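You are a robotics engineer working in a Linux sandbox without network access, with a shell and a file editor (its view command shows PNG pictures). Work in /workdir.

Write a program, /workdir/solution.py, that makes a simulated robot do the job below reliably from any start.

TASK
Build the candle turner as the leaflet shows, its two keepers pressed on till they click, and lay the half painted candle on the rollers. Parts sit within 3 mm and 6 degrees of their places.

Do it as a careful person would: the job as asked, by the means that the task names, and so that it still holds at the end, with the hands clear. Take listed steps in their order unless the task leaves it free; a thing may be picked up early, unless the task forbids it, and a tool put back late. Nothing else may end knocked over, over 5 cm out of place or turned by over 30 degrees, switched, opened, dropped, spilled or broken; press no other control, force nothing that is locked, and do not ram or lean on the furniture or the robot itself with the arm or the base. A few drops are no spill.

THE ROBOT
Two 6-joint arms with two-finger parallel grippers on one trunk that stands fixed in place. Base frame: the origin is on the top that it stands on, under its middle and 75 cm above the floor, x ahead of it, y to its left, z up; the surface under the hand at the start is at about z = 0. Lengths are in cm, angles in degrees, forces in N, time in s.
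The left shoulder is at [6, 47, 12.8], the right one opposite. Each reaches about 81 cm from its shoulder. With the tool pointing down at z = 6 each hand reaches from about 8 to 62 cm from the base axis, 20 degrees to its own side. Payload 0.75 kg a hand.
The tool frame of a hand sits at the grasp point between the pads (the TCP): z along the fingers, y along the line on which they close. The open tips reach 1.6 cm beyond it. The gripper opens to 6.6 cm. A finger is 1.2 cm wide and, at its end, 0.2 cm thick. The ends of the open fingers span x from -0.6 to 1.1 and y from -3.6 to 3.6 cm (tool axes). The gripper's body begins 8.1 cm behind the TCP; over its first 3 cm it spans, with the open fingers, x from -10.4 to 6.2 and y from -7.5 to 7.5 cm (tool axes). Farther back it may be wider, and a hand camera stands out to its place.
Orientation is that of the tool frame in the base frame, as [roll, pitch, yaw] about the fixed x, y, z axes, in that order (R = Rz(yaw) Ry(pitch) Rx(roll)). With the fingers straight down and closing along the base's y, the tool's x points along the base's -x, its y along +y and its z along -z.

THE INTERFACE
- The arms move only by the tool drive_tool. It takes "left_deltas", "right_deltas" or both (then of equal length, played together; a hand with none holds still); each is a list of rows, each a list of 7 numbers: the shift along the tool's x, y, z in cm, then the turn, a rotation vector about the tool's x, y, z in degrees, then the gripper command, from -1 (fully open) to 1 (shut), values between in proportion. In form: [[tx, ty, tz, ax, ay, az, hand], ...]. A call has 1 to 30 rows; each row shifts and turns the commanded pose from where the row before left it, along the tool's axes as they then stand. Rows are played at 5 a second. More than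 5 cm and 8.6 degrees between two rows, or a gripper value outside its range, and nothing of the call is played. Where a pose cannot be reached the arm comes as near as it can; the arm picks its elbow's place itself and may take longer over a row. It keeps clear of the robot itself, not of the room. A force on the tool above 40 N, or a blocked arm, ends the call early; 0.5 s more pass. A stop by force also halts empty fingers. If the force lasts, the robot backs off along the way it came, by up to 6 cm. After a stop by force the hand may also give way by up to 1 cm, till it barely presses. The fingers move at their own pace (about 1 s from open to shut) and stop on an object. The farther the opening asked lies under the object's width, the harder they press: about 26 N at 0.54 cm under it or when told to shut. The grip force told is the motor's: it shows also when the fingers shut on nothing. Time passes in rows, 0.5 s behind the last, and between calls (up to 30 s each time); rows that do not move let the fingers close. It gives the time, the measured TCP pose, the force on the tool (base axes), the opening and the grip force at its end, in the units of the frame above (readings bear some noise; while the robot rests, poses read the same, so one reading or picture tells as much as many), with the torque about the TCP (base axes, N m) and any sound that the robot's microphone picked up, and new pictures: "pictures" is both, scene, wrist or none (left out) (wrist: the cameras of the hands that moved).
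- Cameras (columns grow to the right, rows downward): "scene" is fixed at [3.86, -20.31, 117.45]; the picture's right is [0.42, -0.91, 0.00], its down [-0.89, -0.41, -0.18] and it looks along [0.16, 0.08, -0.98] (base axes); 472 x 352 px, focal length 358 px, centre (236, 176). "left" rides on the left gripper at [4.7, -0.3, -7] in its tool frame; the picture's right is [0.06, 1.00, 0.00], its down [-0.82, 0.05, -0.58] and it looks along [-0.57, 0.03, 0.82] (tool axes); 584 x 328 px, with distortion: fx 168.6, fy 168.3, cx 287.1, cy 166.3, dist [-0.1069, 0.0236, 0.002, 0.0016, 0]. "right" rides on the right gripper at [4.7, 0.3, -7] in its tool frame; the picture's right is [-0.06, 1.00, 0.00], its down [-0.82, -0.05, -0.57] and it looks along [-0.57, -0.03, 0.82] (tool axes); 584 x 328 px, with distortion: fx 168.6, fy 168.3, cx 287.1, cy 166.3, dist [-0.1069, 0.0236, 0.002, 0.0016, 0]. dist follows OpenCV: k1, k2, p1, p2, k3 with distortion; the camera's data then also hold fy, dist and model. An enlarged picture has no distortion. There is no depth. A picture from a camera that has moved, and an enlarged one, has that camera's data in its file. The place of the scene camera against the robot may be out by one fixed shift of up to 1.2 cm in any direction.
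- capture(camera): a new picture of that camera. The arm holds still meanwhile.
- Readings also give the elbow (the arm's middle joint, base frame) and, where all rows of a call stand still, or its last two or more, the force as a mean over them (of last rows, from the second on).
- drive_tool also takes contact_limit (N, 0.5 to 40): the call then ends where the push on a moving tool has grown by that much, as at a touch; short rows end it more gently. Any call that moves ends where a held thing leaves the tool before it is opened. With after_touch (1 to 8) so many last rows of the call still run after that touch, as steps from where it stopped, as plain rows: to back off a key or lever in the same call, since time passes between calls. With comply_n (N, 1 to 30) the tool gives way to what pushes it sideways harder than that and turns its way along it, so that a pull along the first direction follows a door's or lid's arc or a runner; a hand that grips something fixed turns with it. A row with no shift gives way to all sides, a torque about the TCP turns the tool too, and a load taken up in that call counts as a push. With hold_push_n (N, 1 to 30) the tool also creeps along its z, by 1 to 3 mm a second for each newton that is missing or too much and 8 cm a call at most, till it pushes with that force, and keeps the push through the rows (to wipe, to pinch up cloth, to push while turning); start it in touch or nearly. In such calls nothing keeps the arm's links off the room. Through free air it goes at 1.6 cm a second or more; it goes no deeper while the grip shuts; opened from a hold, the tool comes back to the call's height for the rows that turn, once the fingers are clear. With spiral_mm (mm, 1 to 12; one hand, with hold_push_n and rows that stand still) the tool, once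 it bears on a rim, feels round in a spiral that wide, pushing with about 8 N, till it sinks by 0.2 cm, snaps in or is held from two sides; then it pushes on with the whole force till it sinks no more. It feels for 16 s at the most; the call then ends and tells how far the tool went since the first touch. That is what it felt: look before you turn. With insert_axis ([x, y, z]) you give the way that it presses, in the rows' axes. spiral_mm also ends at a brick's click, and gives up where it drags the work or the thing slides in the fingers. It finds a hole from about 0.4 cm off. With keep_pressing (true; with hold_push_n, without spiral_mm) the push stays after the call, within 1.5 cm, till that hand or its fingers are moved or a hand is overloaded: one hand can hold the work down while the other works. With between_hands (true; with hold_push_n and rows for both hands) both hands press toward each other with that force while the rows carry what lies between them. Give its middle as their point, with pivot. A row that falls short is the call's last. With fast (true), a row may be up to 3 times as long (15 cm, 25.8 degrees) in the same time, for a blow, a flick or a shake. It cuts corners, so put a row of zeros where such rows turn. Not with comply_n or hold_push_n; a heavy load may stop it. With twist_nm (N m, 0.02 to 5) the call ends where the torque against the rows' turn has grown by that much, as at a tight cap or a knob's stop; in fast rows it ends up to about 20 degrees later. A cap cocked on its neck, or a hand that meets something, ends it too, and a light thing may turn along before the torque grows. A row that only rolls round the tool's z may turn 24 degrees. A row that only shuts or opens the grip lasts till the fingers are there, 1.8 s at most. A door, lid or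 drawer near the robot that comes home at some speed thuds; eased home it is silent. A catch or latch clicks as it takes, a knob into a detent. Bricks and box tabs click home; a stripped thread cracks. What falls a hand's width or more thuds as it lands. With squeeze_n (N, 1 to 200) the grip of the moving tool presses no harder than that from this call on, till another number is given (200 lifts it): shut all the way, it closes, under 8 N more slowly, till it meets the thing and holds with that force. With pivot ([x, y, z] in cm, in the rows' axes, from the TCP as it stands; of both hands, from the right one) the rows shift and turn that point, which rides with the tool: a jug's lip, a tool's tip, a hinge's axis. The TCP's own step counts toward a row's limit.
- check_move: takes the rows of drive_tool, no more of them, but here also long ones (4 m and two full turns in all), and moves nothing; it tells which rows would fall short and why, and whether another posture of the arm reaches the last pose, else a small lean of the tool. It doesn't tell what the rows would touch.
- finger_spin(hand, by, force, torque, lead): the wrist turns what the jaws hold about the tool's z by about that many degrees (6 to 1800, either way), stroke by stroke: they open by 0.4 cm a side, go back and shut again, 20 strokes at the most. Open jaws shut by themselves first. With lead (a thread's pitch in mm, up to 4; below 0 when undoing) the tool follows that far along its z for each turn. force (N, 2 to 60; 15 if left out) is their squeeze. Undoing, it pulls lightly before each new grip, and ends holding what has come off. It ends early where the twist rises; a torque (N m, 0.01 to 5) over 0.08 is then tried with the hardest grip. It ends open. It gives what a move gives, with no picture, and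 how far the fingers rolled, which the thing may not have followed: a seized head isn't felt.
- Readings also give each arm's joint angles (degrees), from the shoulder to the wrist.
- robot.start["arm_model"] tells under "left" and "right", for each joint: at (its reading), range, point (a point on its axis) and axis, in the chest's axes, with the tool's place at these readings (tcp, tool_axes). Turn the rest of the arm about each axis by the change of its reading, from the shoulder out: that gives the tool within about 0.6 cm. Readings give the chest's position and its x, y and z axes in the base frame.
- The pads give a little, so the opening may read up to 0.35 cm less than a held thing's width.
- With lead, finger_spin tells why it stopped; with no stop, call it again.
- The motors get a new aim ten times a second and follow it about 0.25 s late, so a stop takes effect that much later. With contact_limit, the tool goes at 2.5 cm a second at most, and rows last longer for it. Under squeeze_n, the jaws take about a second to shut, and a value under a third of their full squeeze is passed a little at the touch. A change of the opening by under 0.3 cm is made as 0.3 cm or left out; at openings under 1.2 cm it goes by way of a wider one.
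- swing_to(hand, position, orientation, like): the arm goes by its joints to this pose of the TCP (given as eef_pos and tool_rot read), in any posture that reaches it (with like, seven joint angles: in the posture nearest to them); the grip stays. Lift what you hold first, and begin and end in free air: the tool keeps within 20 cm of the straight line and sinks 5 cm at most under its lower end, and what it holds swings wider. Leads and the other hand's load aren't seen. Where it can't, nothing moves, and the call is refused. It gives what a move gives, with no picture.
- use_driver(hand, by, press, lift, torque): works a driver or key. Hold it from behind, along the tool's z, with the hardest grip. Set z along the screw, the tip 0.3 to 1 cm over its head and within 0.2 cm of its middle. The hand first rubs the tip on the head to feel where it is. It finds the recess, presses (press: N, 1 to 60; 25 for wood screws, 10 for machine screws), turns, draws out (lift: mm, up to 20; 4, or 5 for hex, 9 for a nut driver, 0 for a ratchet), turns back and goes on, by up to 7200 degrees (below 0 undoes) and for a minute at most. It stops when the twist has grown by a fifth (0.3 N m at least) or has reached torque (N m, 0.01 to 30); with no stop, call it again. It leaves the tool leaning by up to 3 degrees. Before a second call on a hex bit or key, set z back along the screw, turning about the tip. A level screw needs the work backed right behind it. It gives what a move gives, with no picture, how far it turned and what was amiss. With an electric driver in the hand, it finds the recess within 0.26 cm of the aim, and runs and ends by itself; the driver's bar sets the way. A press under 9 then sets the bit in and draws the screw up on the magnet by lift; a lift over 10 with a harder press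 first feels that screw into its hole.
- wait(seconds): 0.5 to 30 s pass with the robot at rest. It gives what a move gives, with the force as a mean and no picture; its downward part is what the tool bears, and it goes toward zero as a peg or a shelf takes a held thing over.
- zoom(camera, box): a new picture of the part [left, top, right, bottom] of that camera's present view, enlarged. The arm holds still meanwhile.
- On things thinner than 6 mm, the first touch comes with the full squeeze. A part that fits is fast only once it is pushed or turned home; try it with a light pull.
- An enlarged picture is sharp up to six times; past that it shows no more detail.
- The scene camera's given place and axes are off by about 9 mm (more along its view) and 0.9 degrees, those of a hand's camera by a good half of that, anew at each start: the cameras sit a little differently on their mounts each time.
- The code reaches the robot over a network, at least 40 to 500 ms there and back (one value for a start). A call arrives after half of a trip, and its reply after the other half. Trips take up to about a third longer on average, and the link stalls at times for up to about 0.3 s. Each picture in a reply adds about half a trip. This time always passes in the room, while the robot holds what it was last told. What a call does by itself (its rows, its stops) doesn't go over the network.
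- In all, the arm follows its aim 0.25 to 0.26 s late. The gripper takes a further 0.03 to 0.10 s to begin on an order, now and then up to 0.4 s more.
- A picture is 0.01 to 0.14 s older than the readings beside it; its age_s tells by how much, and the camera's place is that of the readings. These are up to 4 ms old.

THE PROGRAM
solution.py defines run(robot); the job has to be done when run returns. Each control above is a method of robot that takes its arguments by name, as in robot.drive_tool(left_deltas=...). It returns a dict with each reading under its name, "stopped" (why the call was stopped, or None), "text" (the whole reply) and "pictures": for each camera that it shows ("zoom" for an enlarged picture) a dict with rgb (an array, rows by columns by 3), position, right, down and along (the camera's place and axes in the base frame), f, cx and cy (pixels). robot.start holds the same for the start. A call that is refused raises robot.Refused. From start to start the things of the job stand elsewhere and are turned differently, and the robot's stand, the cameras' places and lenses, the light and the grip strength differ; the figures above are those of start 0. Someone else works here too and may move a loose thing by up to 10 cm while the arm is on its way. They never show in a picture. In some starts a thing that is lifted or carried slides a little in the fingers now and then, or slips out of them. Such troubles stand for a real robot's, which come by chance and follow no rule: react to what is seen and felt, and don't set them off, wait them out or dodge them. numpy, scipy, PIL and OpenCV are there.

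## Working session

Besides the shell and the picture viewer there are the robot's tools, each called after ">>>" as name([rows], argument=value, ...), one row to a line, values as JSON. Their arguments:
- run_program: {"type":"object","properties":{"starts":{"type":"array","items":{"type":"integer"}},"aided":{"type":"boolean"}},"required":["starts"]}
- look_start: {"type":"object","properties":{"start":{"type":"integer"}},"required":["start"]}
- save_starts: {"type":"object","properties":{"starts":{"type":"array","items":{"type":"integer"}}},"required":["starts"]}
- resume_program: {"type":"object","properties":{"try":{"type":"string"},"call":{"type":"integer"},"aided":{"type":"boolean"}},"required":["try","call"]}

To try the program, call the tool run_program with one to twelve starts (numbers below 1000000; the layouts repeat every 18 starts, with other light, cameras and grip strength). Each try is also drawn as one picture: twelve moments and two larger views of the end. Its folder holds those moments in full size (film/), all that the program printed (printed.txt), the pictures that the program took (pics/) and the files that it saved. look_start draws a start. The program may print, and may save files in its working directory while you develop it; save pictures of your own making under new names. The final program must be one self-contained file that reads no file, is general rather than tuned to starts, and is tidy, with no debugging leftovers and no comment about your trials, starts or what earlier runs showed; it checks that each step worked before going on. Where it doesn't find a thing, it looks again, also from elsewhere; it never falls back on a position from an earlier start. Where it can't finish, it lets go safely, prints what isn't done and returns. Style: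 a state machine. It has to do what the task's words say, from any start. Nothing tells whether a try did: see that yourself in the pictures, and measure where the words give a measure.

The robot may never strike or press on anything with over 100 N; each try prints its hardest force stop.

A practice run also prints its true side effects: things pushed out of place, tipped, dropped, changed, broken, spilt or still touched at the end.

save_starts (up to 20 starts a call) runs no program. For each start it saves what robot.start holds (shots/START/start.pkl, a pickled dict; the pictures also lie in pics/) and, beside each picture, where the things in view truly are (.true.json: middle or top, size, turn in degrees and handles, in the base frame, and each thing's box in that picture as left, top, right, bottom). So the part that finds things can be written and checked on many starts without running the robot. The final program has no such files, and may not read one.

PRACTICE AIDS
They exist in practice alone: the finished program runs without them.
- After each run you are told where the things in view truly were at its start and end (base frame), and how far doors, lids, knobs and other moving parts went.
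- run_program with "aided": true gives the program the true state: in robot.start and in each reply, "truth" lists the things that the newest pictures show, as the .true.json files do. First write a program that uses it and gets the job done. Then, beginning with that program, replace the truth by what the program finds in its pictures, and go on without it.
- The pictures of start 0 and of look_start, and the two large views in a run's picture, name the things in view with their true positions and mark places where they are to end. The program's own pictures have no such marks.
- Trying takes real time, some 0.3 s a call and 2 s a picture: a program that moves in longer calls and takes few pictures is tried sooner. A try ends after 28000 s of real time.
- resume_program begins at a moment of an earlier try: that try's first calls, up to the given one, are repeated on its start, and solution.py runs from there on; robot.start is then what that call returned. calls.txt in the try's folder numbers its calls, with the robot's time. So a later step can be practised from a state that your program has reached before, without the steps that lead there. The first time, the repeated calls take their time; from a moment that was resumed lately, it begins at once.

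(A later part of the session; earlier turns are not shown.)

```bash
cd /workdir; ls; wc -l src/*.py
```

```text
__pycache__
build.sh
calib1.py
calib2.py
calib3.py
dbg.py
dev.py
dev_old.py
exp0.py
exp1.py
exp2.py
exp3.py
exp4.py
exp5.py
exp6.py
geom.py
kin1.py
kin2.py
mont.py
pics
replay.py
runs
shots
solution.py
src
start0
tmp
tr.sh
   71 src/a_head.py
  201 src/b_solids.py
  189 src/c_models.py
  249 src/d_vision.py
   63 src/e_kin.py
  228 src/f_arm.py
   70 src/g_scene.py
  146 src/h_search.py
  119 src/i_plan.py
  446 src/j_machine.py
 1782 total
```

```bash
cd /workdir; cat src/a_head.py src/b_solids.py src/c_models.py
```

```text
"""Builds the candle turner: posts, rollers, keepers, hand rest, lacquer pot, candle.

Every part and the kit board are known as solid models. Pictures are matched to these
models, which tells where the cameras, the fingers and the parts truly are. A state
machine fetches one part after the other, steers it over its seat by sight, presses it
home and checks the result before it goes on. Lengths are in cm, forces in N.
"""
import itertools

import cv2
import numpy as np
from scipy.optimize import linprog
from scipy.spatial.transform import Rotation

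# ----------------------------------------------------------------------------- poses

EX, EY, EZ = np.eye(3)
RAD = np.pi / 180


def unit(v):
    return np.asarray(v, float) / (np.linalg.norm(v) + 1e-12)


def turn(axis, degrees):
    return Rotation.from_rotvec(unit(axis) * degrees * RAD).as_matrix()


def rotvec(R):
    return Rotation.from_matrix(R[:3, :3]).as_rotvec()


def pose(p=(0, 0, 0), R=None):
    T = np.eye(4)
    T[:3, 3] = p
    if R is not None:
        T[:3, :3] = R
    return T


def inv(T):
    return pose(-T[:3, :3].T @ T[:3, 3], T[:3, :3].T)


def apply(T, points):
    return np.asarray(points, float) @ T[:3, :3].T + T[:3, 3]


def shifted(T, d):
    return pose(T[:3, 3] + d, T[:3, :3])


def nudged(T, step, pivot):
    """T shifted by step[:3] and turned by step[3:] about pivot, both in outer axes."""
    R = Rotation.from_rotvec(step[3:]).as_matrix()
    return pose(R @ (T[:3, 3] - pivot) + pivot + step[:3], R @ T[:3, :3])


def gap(A, B, at=(0, 0, 0)):
    """The shift of the point `at` and the turn that take pose B to pose A."""
    return np.r_[apply(A, at) - apply(B, at), rotvec(A[:3, :3] @ B[:3, :3].T)]


def angle(A, B):
    return np.linalg.norm(rotvec(A[:3, :3] @ B[:3, :3].T)) / RAD


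def blend(A, B, t):
    return nudged(A, gap(B, A) * t, A[:3, 3])


# ----------------------------------------------------------------------------- solids

# Materials: their RGB in the shade, in plain light and in glare, and how much their hue varies.
MATERIALS = {
    "unknown": ((0, 0, 0), (128, 128, 128), (255, 255, 255), 1.0),
    "mat": ((58, 66, 78), (105, 122, 144), (140, 160, 187), 0.035),
    "table": ((90, 65, 43), (186, 144, 101), (247, 205, 156), 0.06),
    "wood": ((72, 53, 35), (227, 181, 128), (253, 244, 192), 0.07),
    "walnut": ((42, 27, 18), (119, 83, 61), (163, 121, 97), 0.06),
    "felt": ((66, 68, 55), (134, 144, 125), (190, 198, 179), 0.035),
    "pink": ((85, 35, 47), (222, 93, 125), (253, 175, 205), 0.11),
    "lid": ((150, 138, 127), (235, 232, 227), (255, 255, 255), 0.04),
    "wax": ((135, 128, 128), (228, 221, 220), (255, 255, 255), 0.04),
    "mint": ((112, 148, 141), (188, 237, 229), (238, 255, 255), 0.055),
    "grey": ((88, 88, 89), (160, 160, 162), (200, 201, 203), 0.035),
    "rubber": ((30, 29, 29), (66, 65, 65), (92, 90, 90), 0.04),
    "steel": ((95, 85, 77), (177, 169, 166), (255, 255, 255), 0.09),
    "finger": ((12, 11, 11), (41, 39, 37), (100, 96, 94), 0.06),
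}
MATERIAL = {name: i for i, name in enumerate(MATERIALS)}


def tones(rgb):
    """Log brightness and two log colour ratios."""
    v = np.log(np.asarray(rgb, np.float32) + 8)
    return np.stack([v.mean(-1), v[..., 0] - v[..., 1], v[..., 1] - v[..., 2]], -1)


def ramp(shades):
    """For each hundredth of log brightness: how unusual it is for a material, and the hue there."""
    level, t = np.arange(600) / 100, tones(shades)
    beyond = np.abs(level - np.clip(level, t[0, 0], t[2, 0])) / 0.12
    return np.c_[np.interp(level, t[:, 0], (1.2, 0, 1.0)) + beyond,
                 np.interp(level, t[:, 0], t[:, 1]), np.interp(level, t[:, 0], t[:, 2])]


TONE = tones([m[1] for m in MATERIALS.values()])
RAMP = np.array([ramp(m[:3]) for m in MATERIALS.values()], np.float32)
SPREAD = np.array([m[3] for m in MATERIALS.values()], np.float32)


class Solid:
    """A convex piece along one axis: one outline or two for its ends, or a middle and two radii."""

    def __init__(self, material, axis, ends, outline, radii=None, cut=False, lines=True):
        self.material, self.cut, self.lines = MATERIAL[material], cut, lines
        self.ends, self.radii = ends, radii
        self.frame = np.roll(np.eye(3), -axis - 1, axis=0)
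        outline = np.asarray(outline, float)
        if radii is None:
            rings = outline if outline.ndim == 3 else [outline, outline]
        else:
            self.middle = outline
            a = np.arange(20) * np.pi / 10
            rings = [outline + 1.006 * r * np.c_[np.cos(a), np.sin(a)] for r in radii]
        low, high = (np.c_[r, np.full(len(r), e)] @ self.frame for r, e in zip(rings, ends))
        self.corners = np.r_[low, high]
        self.centre = self.corners.mean(0)
        self.size = np.linalg.norm(self.corners - self.centre, axis=1).max()
        sides = np.cross(np.roll(low, -1, 0) - low, high - low)
        sides /= np.linalg.norm(sides, axis=1)[:, None]
        sides *= np.sign(((low - self.centre) * sides).sum(1))[:, None]
        self.normals = np.r_[sides, [-self.frame[2], self.frame[2]]]
        self.offsets = np.r_[(sides * low).sum(1), -ends[0], ends[1]]
        self.segments = (np.r_[low, high, low], np.r_[np.roll(low, -1, 0), np.roll(high, -1, 0), high])

    def span(self, origin, rays):
        """Where rays enter and leave the piece, and through which faces."""
        slope = rays @ self.normals.T
        slope[np.abs(slope) < 1e-9] = 1e-9
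        t = (self.offsets - self.normals @ origin) / slope
        enter, leave = np.where(slope < 0, t, -np.inf), np.where(slope > 0, t, np.inf)
        i, j, k = enter.argmax(1), leave.argmin(1), np.arange(len(rays))
        return enter[k, i], leave[k, j], self.normals[i], self.normals[j]

    def edges(self, eye):
        """The straight stretches (starts, ends) that may show as lines from `eye`."""
        if self.radii is None:
            return self.segments
        (a0, a1), (r0, r1) = self.ends, self.radii
        e = self.frame @ eye - [*self.middle, 0]
        reach = (r0 + (r1 - r0) * (e[2] - a0) / (a1 - a0)) / (np.hypot(e[0], e[1]) + 1e-9)
        limb = np.arctan2(e[1], e[0]) + np.arccos(np.clip(reach, -1, 1)) * np.array([-1, 1])
        n = 32 if max(r0, r1) > 0.6 else 12
        a, w = np.arange(n) * 2 * np.pi / n, np.pi / n

        def ring(r, at, a):
            return np.c_[self.middle + r * np.c_[np.cos(a), np.sin(a)], np.full(len(a), at)] @ self.frame

        s = 1 + w * w / 3
        return (np.r_[ring(r0, a0, limb), ring(r0 * s, a0, a - w), ring(r1 * s, a1, a - w)],
                np.r_[ring(r1, a1, limb), ring(r0 * s, a0, a + w), ring(r1 * s, a1, a + w)])


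def block(material, x, y, z, **options):
    (x0, x1), (y0, y1) = sorted(x), sorted(y)
    return Solid(material, 2, z, [(x0, y0), (x1, y0), (x1, y1), (x0, y1)], **options)


def rod(material, axis, ends, radius, middle=(0, 0), end_radius=None, **options):
    radii = (radius, radius if end_radius is None else end_radius)
    if ends[0] > ends[1]:
        ends, radii = ends[::-1], radii[::-1]
    return Solid(material, axis, ends, middle, radii, **options)


def both(half, about=0.0):
    return about - half, about + half


class Shape:
    """Solids, of which the first may have others cut out of it."""

    def __init__(self, *solids):
        self.solids = solids
        self.filled = [s for s in solids if not s.cut]
        self.cuts = [s for s in solids if s.cut]
        self.corners = np.concatenate([s.corners for s in self.filled])
        self.low, self.high = self.corners.min(0), self.corners.max(0)
        self.centre = (self.low + self.high) / 2
        self.size = np.linalg.norm(self.corners - self.centre, axis=1).max()

    def trace(self, origin, rays):
        """Depth, material, normal and hollowness of what each unit ray meets first."""
        n = len(rays)
        depth, material = np.full(n, np.inf), np.zeros(n, int)
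        normal, hollow = np.zeros((n, 3)), np.zeros(n, bool)
        for s in self.filled:
            k = rays_near(origin, rays, s.centre, s.size)
            if not len(k):
                continue
            t, out, face, _ = s.span(origin, rays[k])
            inside = np.zeros(len(k), bool)
            if s is self.filled[0] and self.cuts:
                spans = [c.span(origin, rays[k]) for c in self.cuts]
                for t0, t1, _, wall in spans + spans:
                    m = (t0 <= t + 1e-4) & (t < t1)
                    t[m], face[m], inside[m] = t1[m], -wall[m], True
            m = (t < out) & (t > 0) & (t < depth[k])
            k = k[m]
            depth[k], material[k], normal[k], hollow[k] = t[m], s.material, face[m], inside[m]
        return depth, material, normal, hollow

    def distance(self, points):
        """How far points lie outside the shape, at least; negative inside."""
        return np.min([(points @ s.normals.T - s.offsets).max(1) for s in self.filled], axis=0)

    def surface(self, spacing):
        """Points spread over the outside, with their normals and materials."""
        found = []
        for axis, side in itertools.product(range(3), (-1, 1)):
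            counts = np.ceil((self.high - self.low) / spacing).astype(int)
            counts[axis] = 1
            ticks = [a + (b - a) * (np.arange(n) + 0.5) / n for a, b, n in zip(self.low, self.high, counts)]
            eye = self.centre + np.eye(3)[axis] * side * 1000
            rays = np.stack(np.meshgrid(*ticks), -1).reshape(-1, 3) - eye
            rays /= np.linalg.norm(rays, axis=1)[:, None]
            depth, material, normal, hollow = self.trace(eye, rays)
            k = (np.abs(normal[:, axis]) > 0.69) & ~hollow
            found.append((eye + rays[k] * depth[k, None], normal[k], material[k]))
        return [np.concatenate(v) for v in zip(*found)]


def rays_near(origin, rays, centre, size):
    d = centre - origin
    along = rays @ d
    return np.flatnonzero((d @ d - along ** 2 < size ** 2) & (along > -size))


class Body:
    """A shape at a pose."""

    def __init__(self, shape, T):
        self.shape, self.T = shape, T

    @property
    def centre(self):
        return apply(self.T, self.shape.centre)


def clearance(points, bodies):
    """How near the points come to any of the bodies."""
    return min(b.shape.distance(apply(inv(b.T), points)).min() for b in bodies)


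def trace(bodies, origin, rays):
    """For unit rays: depth, index of the body (-1 for none), material, normal, hollowness."""
    n = len(rays)
    depth, which, material = np.full(n, np.inf), np.full(n, -1), np.zeros(n, int)
    normal, hollow = np.zeros((n, 3)), np.zeros(n, bool)
    for i, b in enumerate(bodies):
        k = rays_near(origin, rays, b.centre, b.shape.size)
        if len(k):
            R = b.T[:3, :3]
            t, mat, face, inside = b.shape.trace((origin - b.T[:3, 3]) @ R, rays[k] @ R)
            m = t < depth[k]
            k = k[m]
            depth[k], which[k], material[k], normal[k], hollow[k] = t[m], i, mat[m], face[m] @ R.T, inside[m]
    return depth, which, material, normal, hollow


# ----------------------------------------------------------------------------- the kit

# The kit's frame lies on the table under the middle of the turner's base: x away from the
# robot, y to its left. Posts and keepers are long in their x, the other parts in their y.
BOARD_TOP, BASE_TOP, SOCKET_FLOOR = 0.9, 2.7, 1.5
BOARD_X, BOARD_Y = both(17, 0.5), both(38)
SIDES = (-1, 1)


def pin(x, y, foot, top, radius):
    return [rod("steel", 2, (foot, top - radius / 3), radius, (x, y)),
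            rod("steel", 2, (top - radius / 3, top), radius, (x, y), radius * 0.68)]


def rack(marks, y, floor, top):
    """A bar whose teeth and notches take turns between the marks."""
    return [block("wood", marks[i:i + 2], both(0.4, y), (BOARD_TOP, floor if i % 2 else top))
            for i in range(len(marks) - 1)]


def base_shape():
    """The turner's base with its well, its slots and its pins."""
    solids = [block("wood", both(6), both(11.2), (BOARD_TOP, BASE_TOP)),
              rod("wood", 2, (SOCKET_FLOOR, BASE_TOP), 1.55, (-4, -8.8), cut=True)]
    for s in SIDES:
        solids += [block("wood", both(2.83, 1.5), both(0.73, 8.5 * s), (SOCKET_FLOOR, BASE_TOP), cut=True),
                   *pin(-4, 2.5 + 5.5 * s, BASE_TOP, 4.3, 0.4)]
    return Shape(*solids)


def board_shape():
    """The board with its holders, and the table with the leaflet and the towel."""
    solids = [block("mat", both(16.93, 0.5), both(37.93), (BOARD_TOP - 0.01, BOARD_TOP)),
              block("table", BOARD_X, BOARD_Y, (0, BOARD_TOP - 0.01), lines=False),
              block("table", (-45, 38), (-41, 90), (-1, 0), lines=False),
              Solid("unknown", 1, both(21.5), [(0, 19.2), (26.5, 38.4), (26.5, 40), (0, 40)], lines=False),
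              block("unknown", (-9, 17), (44, 80), (0, 0.3), lines=False)]
    for s in SIDES:
        solids += [*rack((-11.8, -11, -9, -5, -3, -2.2), 24 + 5 * s, 2.1, 2.9),
                   *rack((-6, -5.15, -2.85, -2), -22.75 + 3.25 * s, 1.65, 2.6)]
        for t in SIDES:
            solids += [block("wood", (4.1 * s, 6.9 * s), (11.3 * t, 12.1 * t), (BOARD_TOP, 1.4)),
                       block("wood", (6.1 * s, 6.9 * s), (9.3 * t, 11.3 * t), (BOARD_TOP, 1.4)),
                       block("wood", (3, 7), (17.5 * s + 0.8 * t, 17.5 * s + 1.4 * t), (BOARD_TOP, 1.7))]
    return Shape(*solids)


def post_shape():
    solids = [block("wood", both(2.8), both(0.7), (0, 6.1))]
    for s in SIDES:
        notch = [(4.75, -0.15), (4.97, -0.325), (6.1, -0.325), (6.1, 0.325), (4.97, 0.325), (4.75, 0.15)]
        mouth = [(5.85, -0.325), (6.1, -0.46), (6.1, 0.46), (5.85, 0.325)]
        solids += [Solid("wood", 1, both(0.7), np.array(o) + [0, 1.1 * s], cut=True) for o in (notch, mouth)]
        solids += pin(2.2 * s, 0, 6.1, 6.9, 0.25)
    return Shape(*solids)


def roller_shape(material, knob):
    solids = [rod(material, 1, both(7.2), 0.9), rod("steel", 1, both(7.6), 0.42),
              rod("steel", 1, (-9.9 if knob else -9.4, 9.4), 0.27)]
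    return Shape(*solids, *[rod("pink", 1, (-11.2, -9.9), 1.4)] * knob)


class Kind:
    """A sort of part.

    grips: where it may be pinched, as (point, closing axis, width, drawback).
    stances: the axes that may point up when it lies about, each with the number of quarter
    turns in the hand that stand it upright. spin: the axis that it is round about.
    twin: whether a half turn about its upright axis leaves it as it was.
    beds: where the board's holders take it.
    """

    def __init__(self, shape, grips, stances, spin=None, twin=False, beds=()):
        self.shape, self.grips, self.stances, self.spin, self.twin = shape, grips, stances, spin, twin
        self.beds = [pose(p) for p in beds]
        self.points, self.normals, self.materials = shape.surface(0.5)
        k = np.random.default_rng(0).permutation(len(self.points))[:120]
        self.marks = self.points[k], self.normals[k], self.materials[k]
        self.hull = np.r_[self.points[k], shape.corners[::3]]

    def tidy(self, T):
        """Takes out the turn about a round part's axis, which cannot be told."""
        if self.spin is None or abs(T[2, :3] @ self.spin) > 0.9:
            return T
        axis = T[:3, :3] @ self.spin
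        x = unit(np.cross(axis, EZ))
        return pose(T[:3, 3], np.c_[x, axis, np.cross(x, axis)] if self.spin[1] else np.c_[x, np.cross(axis, x), axis])

    def turns(self, T):
        """The quarter turns that the part needs when it lies at T."""
        up = T[2, :3]
        return max(self.stances, key=lambda s: np.r_[np.abs(up[:2]), up[2]] @ s[0])[1]

    def hypotheses(self, tumbled):
        """The upward axes to look for."""
        return [up for up, turns in self.stances if turns == 0 or tumbled or self.spin is EZ and turns == 1]

    def alike(self, T):
        """The poses at which the part fills the same space as at T."""
        angles = range(0, 360, 15) if self.spin is EZ else (0, 180) if self.twin else (0,)
        return [T @ pose(R=turn(EZ, a)) for a in angles]


def round_grips(width, middle):
    return [((0, middle + y, -0.15), EX, width, 0.3 * abs(y)) for y in (0, -1.5, 1.5, -3, 3)]


BOARD, BASE = board_shape(), base_shape()
POST = Kind(post_shape(), [((0, 0, 3.2), EY, 1.4, 0), ((0, 0, 3.2), EX, 5.6, 3)],
            [(EZ, 0), (EY, 1), (EX, 1)], twin=True, beds=[(5, 17.5 * s, BOARD_TOP) for s in SIDES])
PLAIN_ROLLER = Kind(roller_shape("grey", False), round_grips(1.8, 0), [(EZ, 0)], spin=EY, twin=True,
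                    beds=[(-4, 24, 3)])
DRIVE_ROLLER = Kind(roller_shape("rubber", True), round_grips(1.8, -0.5), [(EZ, 0)], spin=EY, beds=[(-10, 24.5, 3)])
KEEPER = Kind(Shape(block("walnut", both(2.9), both(0.8), (0, 1.6))),
              [((0, 0, 0.9), EY, 1.6, 0), ((0, 0, 0.9), EX, 5.8, 3), ((0, 0, 0.8), EZ, 1.6, 1)],
              [(EZ, 0), (EY, 1), (EX, 1), (-EZ, 2)], twin=True)
REST = Kind(Shape(block("walnut", both(1.1), both(7), (0, 1.8)), block("felt", both(1.1), both(7), (1.8, 3))),
            [((0, y, 1.2), EX, 2.2, 0.4 * abs(y)) for y in (0, -2, 2)] + [((0, 0, 1.5), EZ, 3.0, 0)],
            [(EZ, 0), (EY, 1), (EX, 2), (-EZ, 2)], twin=True)
POT = Kind(Shape(rod("pink", 2, (0, 2.7), 1.5), rod("lid", 2, (2.7, 3.6), 1.6)),
           [((0, 0, 2.0), turn(EZ, a) @ EX, 3.0, 0) for a in range(0, 180, 15)],
           [(EZ, 0), (EY, 1), (-EZ, 2)], spin=EZ)
CANDLE = Kind(Shape(rod("mint", 1, (1.9, 7.1), 1.1), rod("wax", 1, (-3.5, 1.9), 1.1),
                    rod("wax", 1, (-3.5, -4.7), 1.1, end_radius=0.92),
                    rod("wax", 1, (-4.7, -6.2), 0.92, end_radius=0.16), rod("wax", 1, (-6.2, -7.1), 0.12)),
              round_grips(2.2, 0.7), [(EZ, 0)], spin=EY, beds=[(-4, -24.6, 2.75)])


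class Step:
    """One seat to fill, given in the base's frame.

    The part may first touch `entry` above its seat, and is let go `drop` above it. Before
    that it is looked at `aside` from there, where it doesn't hide the seat. From the try
    `feel` on, a part that stands on the rim may feel round for the way in. A part that
    clicks goes `on` the part of an earlier step.
    """

    def __init__(self, name, kind, seat, entry, aside=(0, 0), drop=0.0, feel=np.inf, on=None):
        self.name, self.kind, self.seat, self.entry = name, kind, pose(seat), entry
        self.aside, self.drop, self.feel, self.on = np.r_[aside, 0], drop, feel, on
        self.part, self.tries, self.clicked = None, 0, False


def leaflet():
    """The steps in the leaflet's order; the base is in its place already."""
    posts = [Step(side + " post", POST, (1.5, y, SOCKET_FLOOR), 1.2, (-1.3, 0), feel=4)
             for side, y in (("right", -8.5), ("left", 8.5))]
    return [*posts,
            Step("drive roller", DRIVE_ROLLER, (0.4, 0, 6.55), 1.5, drop=0.1),
            Step("plain roller", PLAIN_ROLLER, (2.6, 0, 6.55), 1.5, drop=0.4),
            Step("right keeper", KEEPER, (1.5, -8.5, 7.6), 0.7, (0, -3), feel=0, on=posts[0]),
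            Step("left keeper", KEEPER, (1.5, 8.5, 7.6), 0.7, (0, 3), feel=0, on=posts[1]),
            Step("hand rest", REST, (-4, 2.5, BASE_TOP), 1.55, feel=1),
            Step("lacquer pot", POT, (-4, -8.8, SOCKET_FLOOR), 1.2, feel=1),
            Step("candle", CANDLE, (1.5, -0.25, 8.22), 0.5, drop=0.05)]


# ----------------------------------------------------------------------------- the robot's shape

OPEN = 6.6
PINCH, TIP = np.array([0.37, 0, 1.3]), np.array([0.37, 0, 1.6])
STAND = Shape(rod("unknown", 2, (0, 3), 6, lines=False), rod("unknown", 2, (3, 90), 3, lines=False),
              *[rod("unknown", 2, (0, 18), 10, (6, 47 * s), lines=False) for s in SIDES])
PALM = Shape(block("finger", both(3), both(7.5), (-12, -8.1)), block("finger", both(3.5), both(4), (-22, -12)),
             block("finger", (3, 6.4), both(2), (-10, -6.3)),
             block("finger", (-10.4, -3), both(4.5), (-13, -8.1))).surface(1.6)[0]


def finger_shape(opening):
    """Both fingers in the tool's frame."""
    def ring(s, x0, x1, y0, y1):
        y0, y1 = s * (0.505 * opening + y0), s * (0.505 * opening + y1)
        return [(x0, y0), (x1, y0), (x1, y1), (x0, y1)]

    tips = [Solid("finger", 2, (-2.4, 1.6), [ring(s, -1.66, 1.65, 0.41, 1.86), ring(s, -0.14, 0.89, -0.01, 0.06)])
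            for s in SIDES]
    roots = [Solid("finger", 2, (-8.1, -2.4), [ring(s, -3.2, 3.4, 0.6, 3.6), ring(s, -1.8, 2.0, 0.35, 2.3)],
                   lines=False) for s in SIDES]
    return Shape(*tips, *roots)


def finger_points(opening):
    """Points along the fingers' edges, closest together at the tips."""
    solids = finger_shape(opening).solids
    t = (1 - np.linspace(0, 1, 6) ** 1.7)[:, None, None]
    return np.concatenate([(s.corners[:4] * (1 - t) + s.corners[4:] * t).reshape(-1, 3) for s in solids])
```

```bash
cd /workdir; cat src/d_vision.py src/e_kin.py
```

```text
# ----------------------------------------------------------------------------- pictures

SLACK = 2.0  # how much wider a colour may stray next to a line than on a plain face


def camera_pose(picture):
    u, _, vt = np.linalg.svd(np.c_[picture["right"], picture["down"], picture["along"]])
    return pose(picture["position"], u @ vt)


class View:
    """A picture without distortion; T is the camera's pose (x right, y down, z along)."""

    def __init__(self, picture, T=None):
        rgb = np.asarray(picture["rgb"], np.uint8)
        self.f, self.c = picture["f"], np.array([picture["cx"], picture["cy"]]) - 0.5
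        self.T = camera_pose(picture) if T is None else T
        if picture.get("dist") is not None:
            K = np.array([[self.f, 0, self.c[0]], [0, picture.get("fy", self.f), self.c[1]], [0, 0, 1]])
            rgb = cv2.undistort(rgb, K, np.array(picture["dist"], float), None,
                                np.array([[self.f, 0, self.c[0]], [0, self.f, self.c[1]], [0, 0, 1]]))
        self.rgb = rgb
        self.size = np.array(rgb.shape[1::-1])
        self.smooth = cv2.GaussianBlur(rgb.astype(np.float32), (0, 0), 0.8)
        self.cast = np.zeros(2)

    @property
    def eye(self):
        return self.T[:3, 3]

    def project(self, points):
        p = (np.atleast_2d(points) - self.eye) @ self.T[:3, :3]
        z = np.maximum(p[:, 2], 1e-3)
        return self.c + self.f * p[:, :2] / z[:, None], p[:, 2]

    def rays(self, pixels):
        d = np.c_[(np.atleast_2d(pixels) - self.c) / self.f, np.ones(len(np.atleast_2d(pixels)))]
        return (d / np.linalg.norm(d, axis=1)[:, None]) @ self.T[:3, :3].T

    def on_level(self, pixels, z):
        d = self.rays(pixels)
        return self.eye + d * ((z - self.eye[2]) / np.minimum(d[:, 2], -1e-3))[:, None]

    def shows(self, pixels, margin=0):
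        return ((pixels >= margin) & (pixels <= self.size - 1 - margin)).all(-1)

    def colours(self, pixels):
        flat = pixels.reshape(-1, 2).astype(np.float32)
        pad = -len(flat) % 512
        grid = np.r_[flat, np.zeros((pad, 2), np.float32)].reshape(-1, 512, 2)
        out = cv2.remap(self.smooth, grid, None, cv2.INTER_LINEAR, borderMode=cv2.BORDER_REPLICATE)
        return out.reshape(-1, 3)[:len(flat)].reshape(*pixels.shape[:-1], 3)

    def likeness(self, tone, material, slack=1.0):
        """From 0 to 1: how well tones suit materials."""
        usual = RAMP[material, (tone[..., 0] * 100).astype(int)]
        hue = ((tone[..., 1:] - self.cast - usual[..., 1:]) ** 2).sum(-1) / SPREAD[material] ** 2
        return (1 + (hue + usual[..., 0] ** 2) / (6 * slack ** 2)) ** -3.0


class Outline:
    """Points on the lines that some bodies should show in a view, and what lies on both sides."""

    def __init__(self, view, targets, others=(), spacing=5.0, limit=900):
        self.view = view
        bodies = list(targets) + [b for b in others if not any(b is t for t in targets)]
        a, b, owner, self.source = [], [], [], []
        for i, body in enumerate(targets):
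            eye = apply(inv(body.T), view.eye)
            for j, s in enumerate(body.shape.solids):
                if s.lines:
                    start, end = s.edges(eye)
                    a.append(apply(body.T, start))
                    b.append(apply(body.T, end))
                    owner.append(np.c_[np.full(len(start), i), np.full(len(start), j), np.arange(len(start))])
        a, b, owner = np.concatenate(a), np.concatenate(b), np.concatenate(owner)
        length = np.linalg.norm(b - a, axis=1)
        way = (b - a) / (length[:, None] + 1e-9)
        nearest = a + way * np.clip(((view.eye - a) * way).sum(1), 0, length)[:, None]
        pixels = length * view.f / np.maximum(np.linalg.norm(nearest - view.eye, axis=1), 3)
        count = np.floor(np.minimum(pixels / spacing, 150) + np.arange(len(a)) * 0.618 % 1).astype(int)
        line = np.repeat(np.arange(len(a)), count)
        part = (np.arange(len(line)) - np.repeat(np.cumsum(count) - count, count) + 0.5) / count[line]
        points = a[line] + (b - a)[line] * part[:, None]
        uv, z = view.project(points)
        along = view.project(points + 0.02 * way[line])[0] - uv
        stretch = np.linalg.norm(along, axis=1)
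        k = np.flatnonzero((z > 2) & view.shows(uv, 3) & (stretch > 0.002 * view.f / np.maximum(z, 1)))
        k = k[np.linspace(0, len(k) - 1, min(len(k), 4 * limit)).astype(int)]
        points, uv, line, part = points[k], uv[k], line[k], part[k]
        across = along[k][:, ::-1] * [1, -1] / stretch[k, None]
        far = np.linalg.norm(points - view.eye, axis=1)
        n = len(k)
        sides = np.r_[uv - 1.6 * across, uv + 1.6 * across]
        depth, which, material, normal, hollow = (
            v.reshape(2, n, *v.shape[1:]) for v in trace(bodies, view.eye, view.rays(sides)))
        slack = 0.08 + 7 * far / view.f
        mine = (which == owner[line, 0]) & (np.abs(depth - far) < slack)
        step = np.abs(np.minimum(depth[0], 1e3) - np.minimum(depth[1], 1e3)) > 2 * slack
        crease = (normal[0] * normal[1]).sum(1) < 0.75
        differ = material[0] != material[1]
        k = np.flatnonzero(mine.any(0) & (depth > far - slack).all(0) & (differ | step | crease))
        k = k[np.linspace(0, len(k) - 1, min(len(k), limit)).astype(int)]
        self.points, self.uv, self.across, self.far = points[k], uv[k], across[k], far[k]
        self.material, self.line, self.source = material[:, k], line[k], np.c_[owner[line[k]], part[k]]
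        light = 0.55 * np.maximum(normal[:, k, 2], 0) - 0.45 * hollow[:, k]
        self.shade = light[1] - light[0]
        self.plain = ~differ[k]

    def __len__(self):
        return len(self.points)

    def strength(self, before, after, slope):
        """How well a change from the tones before to those after passes for each point's line."""
        m = self.material.reshape(2, -1, *[1] * (before.ndim - 2))
        change = after - before
        fit = np.sqrt(self.view.likeness(before, m[0], SLACK) * self.view.likeness(after, m[1], SLACK))
        known = (m[0] > 0) & (m[1] > 0)
        expected = (TONE[m[1]] - TONE[m[0]]) * [0.5, 1, 1]
        expected[..., 0] += 0.5 * self.shade.reshape(m[0].shape)
        change = change * [0.5, 1, 1]
        size = np.linalg.norm(expected, axis=-1)
        agree = (change * expected).sum(-1) / (np.linalg.norm(change, axis=-1) * size + 1e-6)
        sure = known * np.clip(size / 0.2, 0, 1)
        return fit * (1 - sure * 0.85 * np.clip(0.6 - agree, 0, 1)) * slope / (slope + 0.035)

    def candidates(self, reach):
        """Pixels (n, 4, 2) on each point's normal where its line may be, and their weights."""
        t = np.arange(-reach - 3, reach + 4.0)
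        line = self.uv[:, None] + t[:, None] * self.across[:, None]
        side = self.across[:, None, ::-1] * [1.5, -1.5]
        rgb = sum(self.view.colours(line + k * side) for k in (-1, 0, 1)) / 3
        tone = tones(rgb)
        level = np.linalg.norm(rgb[:, 2:] - rgb[:, :-2], axis=-1)[:, 1:-1]
        slope = np.linalg.norm((tone[:, 4:-2] - tone[:, 2:-4]) * [0.7, 1, 1], axis=-1) / 2
        left, middle, right = level[:, :-2], level[:, 1:-1], level[:, 2:]
        peak = (middle >= left) & (middle > right) & self.view.shows(line[:, 3:-3], 2)
        weight = self.strength(tone[:, :-6] * 0.5 + tone[:, 1:-5] * 0.5,
                               tone[:, 6:] * 0.5 + tone[:, 5:-1] * 0.5, slope) * peak
        at = t[3:-3] + np.clip(0.5 * (left - right) / np.minimum(left - 2 * middle + right, -1e-6), -0.5, 0.5)
        best = np.argsort(-weight, axis=1)[:, :4]
        at, weight = np.take_along_axis(at, best, 1), np.take_along_axis(weight, best, 1)
        return self.uv[:, None] + at[..., None] * self.across[:, None], weight

    def best_shift(self, reach):
        """The shift in pixels, within reach, that lays the outline best on the picture."""
        step = max(1.0, reach / 14)
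        g = np.arange(-reach, reach + step / 2, step)
        shifts = np.stack(np.meshgrid(g, g), -1).reshape(-1, 2)
        at = self.uv[:, None] + shifts
        w = self.across[:, None] * max(2.0, 0.9 * step)
        before, after = tones(self.view.colours(at - w)), tones(self.view.colours(at + w))
        slope = np.linalg.norm((after - before) * [0.7, 1, 1], axis=-1) / 6
        score = (self.strength(before, after, slope) * self.view.shows(at)).mean(0)
        return shifts[np.argmax(score * (1 - 0.1 * (shifts ** 2).sum(1) / reach ** 2))]


def pixel_grid(view, step):
    u, v = np.meshgrid(np.arange(step / 2, view.size[0], step), np.arange(step / 2, view.size[1], step))
    return np.c_[u.ravel(), v.ravel()], u.shape


def rough_move(view, bodies, doubt):
    """The move about the eye that lays the bodies' blue and wooden faces best on the picture."""
    rays = view.rays(pixel_grid(view, 14)[0])
    depth, _, material, _, _ = trace(bodies, view.eye, rays)
    blue = material == MATERIAL["mat"]
    k = blue | np.isin(material, [MATERIAL["wood"], MATERIAL["table"]])
    points, sign = rays[k] * depth[k, None], 2.0 * blue[k] - 1
    tone = tones(view.smooth)
    vote = view.likeness(tone, MATERIAL["mat"], SLACK) - view.likeness(tone, MATERIAL["wood"], SLACK)
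    vote = np.pad(cv2.GaussianBlur(vote, (0, 0), 3), 1)
    dice, mean, spread = np.random.default_rng(0), np.zeros(6), 3 * doubt
    for count in (1500, 500, 400, 400, 400, 400, 400):
        moves = dice.multivariate_normal(mean, spread, count)
        moved = points @ Rotation.from_rotvec(moves[:, 3:]).as_matrix().transpose(0, 2, 1) + moves[:, None, :3]
        pixels = view.project(moved.reshape(-1, 3) + view.eye)[0]
        u, v = np.clip(pixels + 1.5, 0, view.size + 1).astype(int).T
        votes = vote[v, u].reshape(count, -1)
        score = votes @ sign / (np.abs(votes).sum(1) + 0.05 * len(sign) + 1)
        best = moves[np.argsort(-score + 0.002 * (moves @ np.linalg.inv(doubt) * moves).sum(1))[:40]]
        mean, spread = best.mean(0), 1.3 * np.cov(best.T)
    return mean


class Fit:
    """The outcome of matching: the move, its covariance, and the share of lines found."""

    def __init__(self, move, covariance, found, count):
        self.move, self.covariance, self.found, self.count = move, covariance, found, count


def prefer(fits, margin):
    """The best of the fits, where each has to beat those before it by a margin."""
    best = fits[0]
    for fit in fits[1:]:
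        if fit.found > best.found + margin:
            best = fit
    return best


def match(views, targets, others, doubt, pivot, cameras=False, reach=(14, 7, 4), carried=(), guess=None):
    """Finds the rigid move about pivot that lays the targets' lines on the pictures.

    doubt is the move's covariance, or its six standard deviations. Nothing is changed:
    with `cameras`, the views (and the bodies `carried` with them) are thought to be off,
    and the inverse of the move corrects them.
    """
    doubt = np.asarray(doubt, float)
    prior = np.linalg.inv(np.diag(doubt ** 2) if doubt.ndim == 1 else doubt)
    state, H, found, count = np.zeros(6) if guess is None else guess, prior, 0.0, 0
    for r in reach:
        move = nudged(np.eye(4), state, pivot)
        moved = [Body(b.shape, move @ b.T) for b in targets]
        rest = [Body(b.shape, move @ b.T) if cameras else b
                for b in others if not any(b is t for t in targets)] + list(carried)
        lines = [o for o in (Outline(v, moved, rest) for v in views) if len(o) > 3]
        if not lines:
            return Fit(move, np.linalg.inv(prior), 0.0, 0)
        if r > 20:
            seen = [(o, o.uv[:, None] + o.best_shift(r), np.full((len(o), 1), 0.3))
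                    for o in (Outline(o.view, moved, rest, limit=160) for o in lines)]
        else:
            seen = [(o, *o.candidates(r)) for o in lines]
        start = [apply(inv(move), o.points) for o, _, _ in seen]
        for width in np.geomspace(0.6 * r, max(1.0, 0.2 * r), 6) * (3 if r > 20 else 1):
            move = nudged(np.eye(4), state, pivot)
            H, g, found, count = prior.copy(), -prior @ state, 0.0, 0
            for (o, pixels, weight), points in zip(seen, start):
                view, points = o.view, apply(move, points)
                uv, z = view.project(points)
                miss = ((pixels - uv[:, None]) * o.across[:, None]).sum(-1)
                weight = weight / (1 + (miss / width) ** 2) ** 2
                k, best = np.arange(len(uv)), weight.argmax(1)
                miss, weight = miss[k, best], weight[k, best]
                pull = np.c_[o.across, -((uv - view.c) * o.across).sum(1) / view.f] * (view.f / z)[:, None]
                pull = pull @ view.T[:3, :3].T
                J = np.c_[pull, np.cross(points - pivot - state[:3], pull)]
                crowd = 1 + np.bincount(o.line)[o.line] / 6
                w = np.minimum(2 * weight, 1) / crowd / (0.5 + (0.02 * view.f / z) ** 2)
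                H += J.T @ (J * w[:, None])
                g += J.T @ (w * miss)
                clear = np.where(o.plain, 0.4, 1.0)
                found += (clear * np.minimum(weight / 0.15, 1) * (np.abs(miss) < 1.5 + 0.05 * view.f / z)).sum()
                count += clear.sum()
            state = state + np.linalg.solve(H, g)
    return Fit(nudged(np.eye(4), state, pivot), np.linalg.inv(H), found / count, count)


# ----------------------------------------------------------------------------- kinematics


def rot_y(a):
    c, s = np.cos(a), np.sin(a)
    return np.array([[c, 0, s], [0, 1, 0], [-s, 0, c]])


def rot_z(a):
    c, s = np.cos(a), np.sin(a)
    return np.array([[c, -s, 0], [s, c, 0], [0, 0, 1]])


class Linkage:
    """One arm's six joints (radians): waist, shoulder, elbow, forearm roll, wrist, tool roll."""

    def __init__(self, model, chest):
        points = np.array(model["point"], float) + chest
        self.shoulder = points[1]
        self.upper = np.linalg.norm(points[3] - points[1])
        self.fore = np.linalg.norm(points[5] - points[3])
        self.hand = np.linalg.norm(np.array(model["tcp"]) + chest - points[5])
        rise = points[3] - points[1]
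        ahead = np.cross(model["axis"][1], EZ)
        self.crank = np.arctan2(rise @ ahead, rise[2]) - model["at"][1] * RAD
        self.range = np.delete(np.array(model["range"], float), 2, 0) * RAD

    def chain(self, q):
        """The tool's pose, and each joint's axis and a point on it."""
        waist = rot_z(q[0])
        elbow = self.shoulder + waist @ rot_y(q[1] + self.crank)[:, 2] * self.upper
        fore = waist @ rot_y(q[1] + q[2]) @ rot_z(q[3])
        wrist = elbow + fore[:, 2] * self.fore
        R = fore @ rot_y(q[4]) @ rot_z(q[5])
        axes = np.array([EZ, waist[:, 1], waist[:, 1], fore[:, 2], fore[:, 1], R[:, 2]])
        points = np.array([self.shoulder, self.shoulder, elbow, wrist, wrist, wrist])
        return pose(wrist + R[:, 2] * self.hand, R), axes, points

    def tool(self, q):
        return self.chain(q)[0]

    def joints(self, T):
        """The joints for one pose or many, with the elbow up and the wrist bent down."""
        d = T[..., :3, 3] - T[..., :3, 2] * self.hand - self.shoulder
        x, y, z = np.moveaxis(d, -1, 0)
        a, b = self.upper, self.fore
        bend = np.arccos(np.clip(((d * d).sum(-1) - a * a - b * b) / (2 * a * b), -1, 1))
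        lean = np.arctan2(np.hypot(x, y), z) - np.arctan2(b * np.sin(bend), a + b * np.cos(bend))
        waist = np.arctan2(y, x)
        c, s, cp, sp = np.cos(waist), np.sin(waist), np.cos(lean + bend), np.sin(lean + bend)
        fore = np.stack([np.stack(v, -1) for v in ((c * cp, s * cp, -sp), (-s, c, 0 * c), (c * sp, s * sp, cp))], -2)
        W = fore @ T[..., :3, :3]
        return np.stack([waist, lean - self.crank, bend + self.crank, np.arctan2(W[..., 1, 2], W[..., 0, 2]),
                         np.arccos(np.clip(W[..., 2, 2], -1, 1)), np.arctan2(W[..., 2, 1], -W[..., 2, 0])], -1)

    def margin(self, T):
        """Degrees by which poses stay clear of the joints' ends and of stretched postures."""
        q = self.joints(T)
        low = np.maximum(self.range[:, 0], [-np.pi, -np.pi, self.crank + 15 * RAD, -115 * RAD, 10 * RAD, -np.pi])
        high = np.minimum(self.range[:, 1], [np.pi, np.pi, np.pi, 115 * RAD, np.pi, np.pi])
        return np.minimum(q - low, high - q).min(-1) / RAD
```

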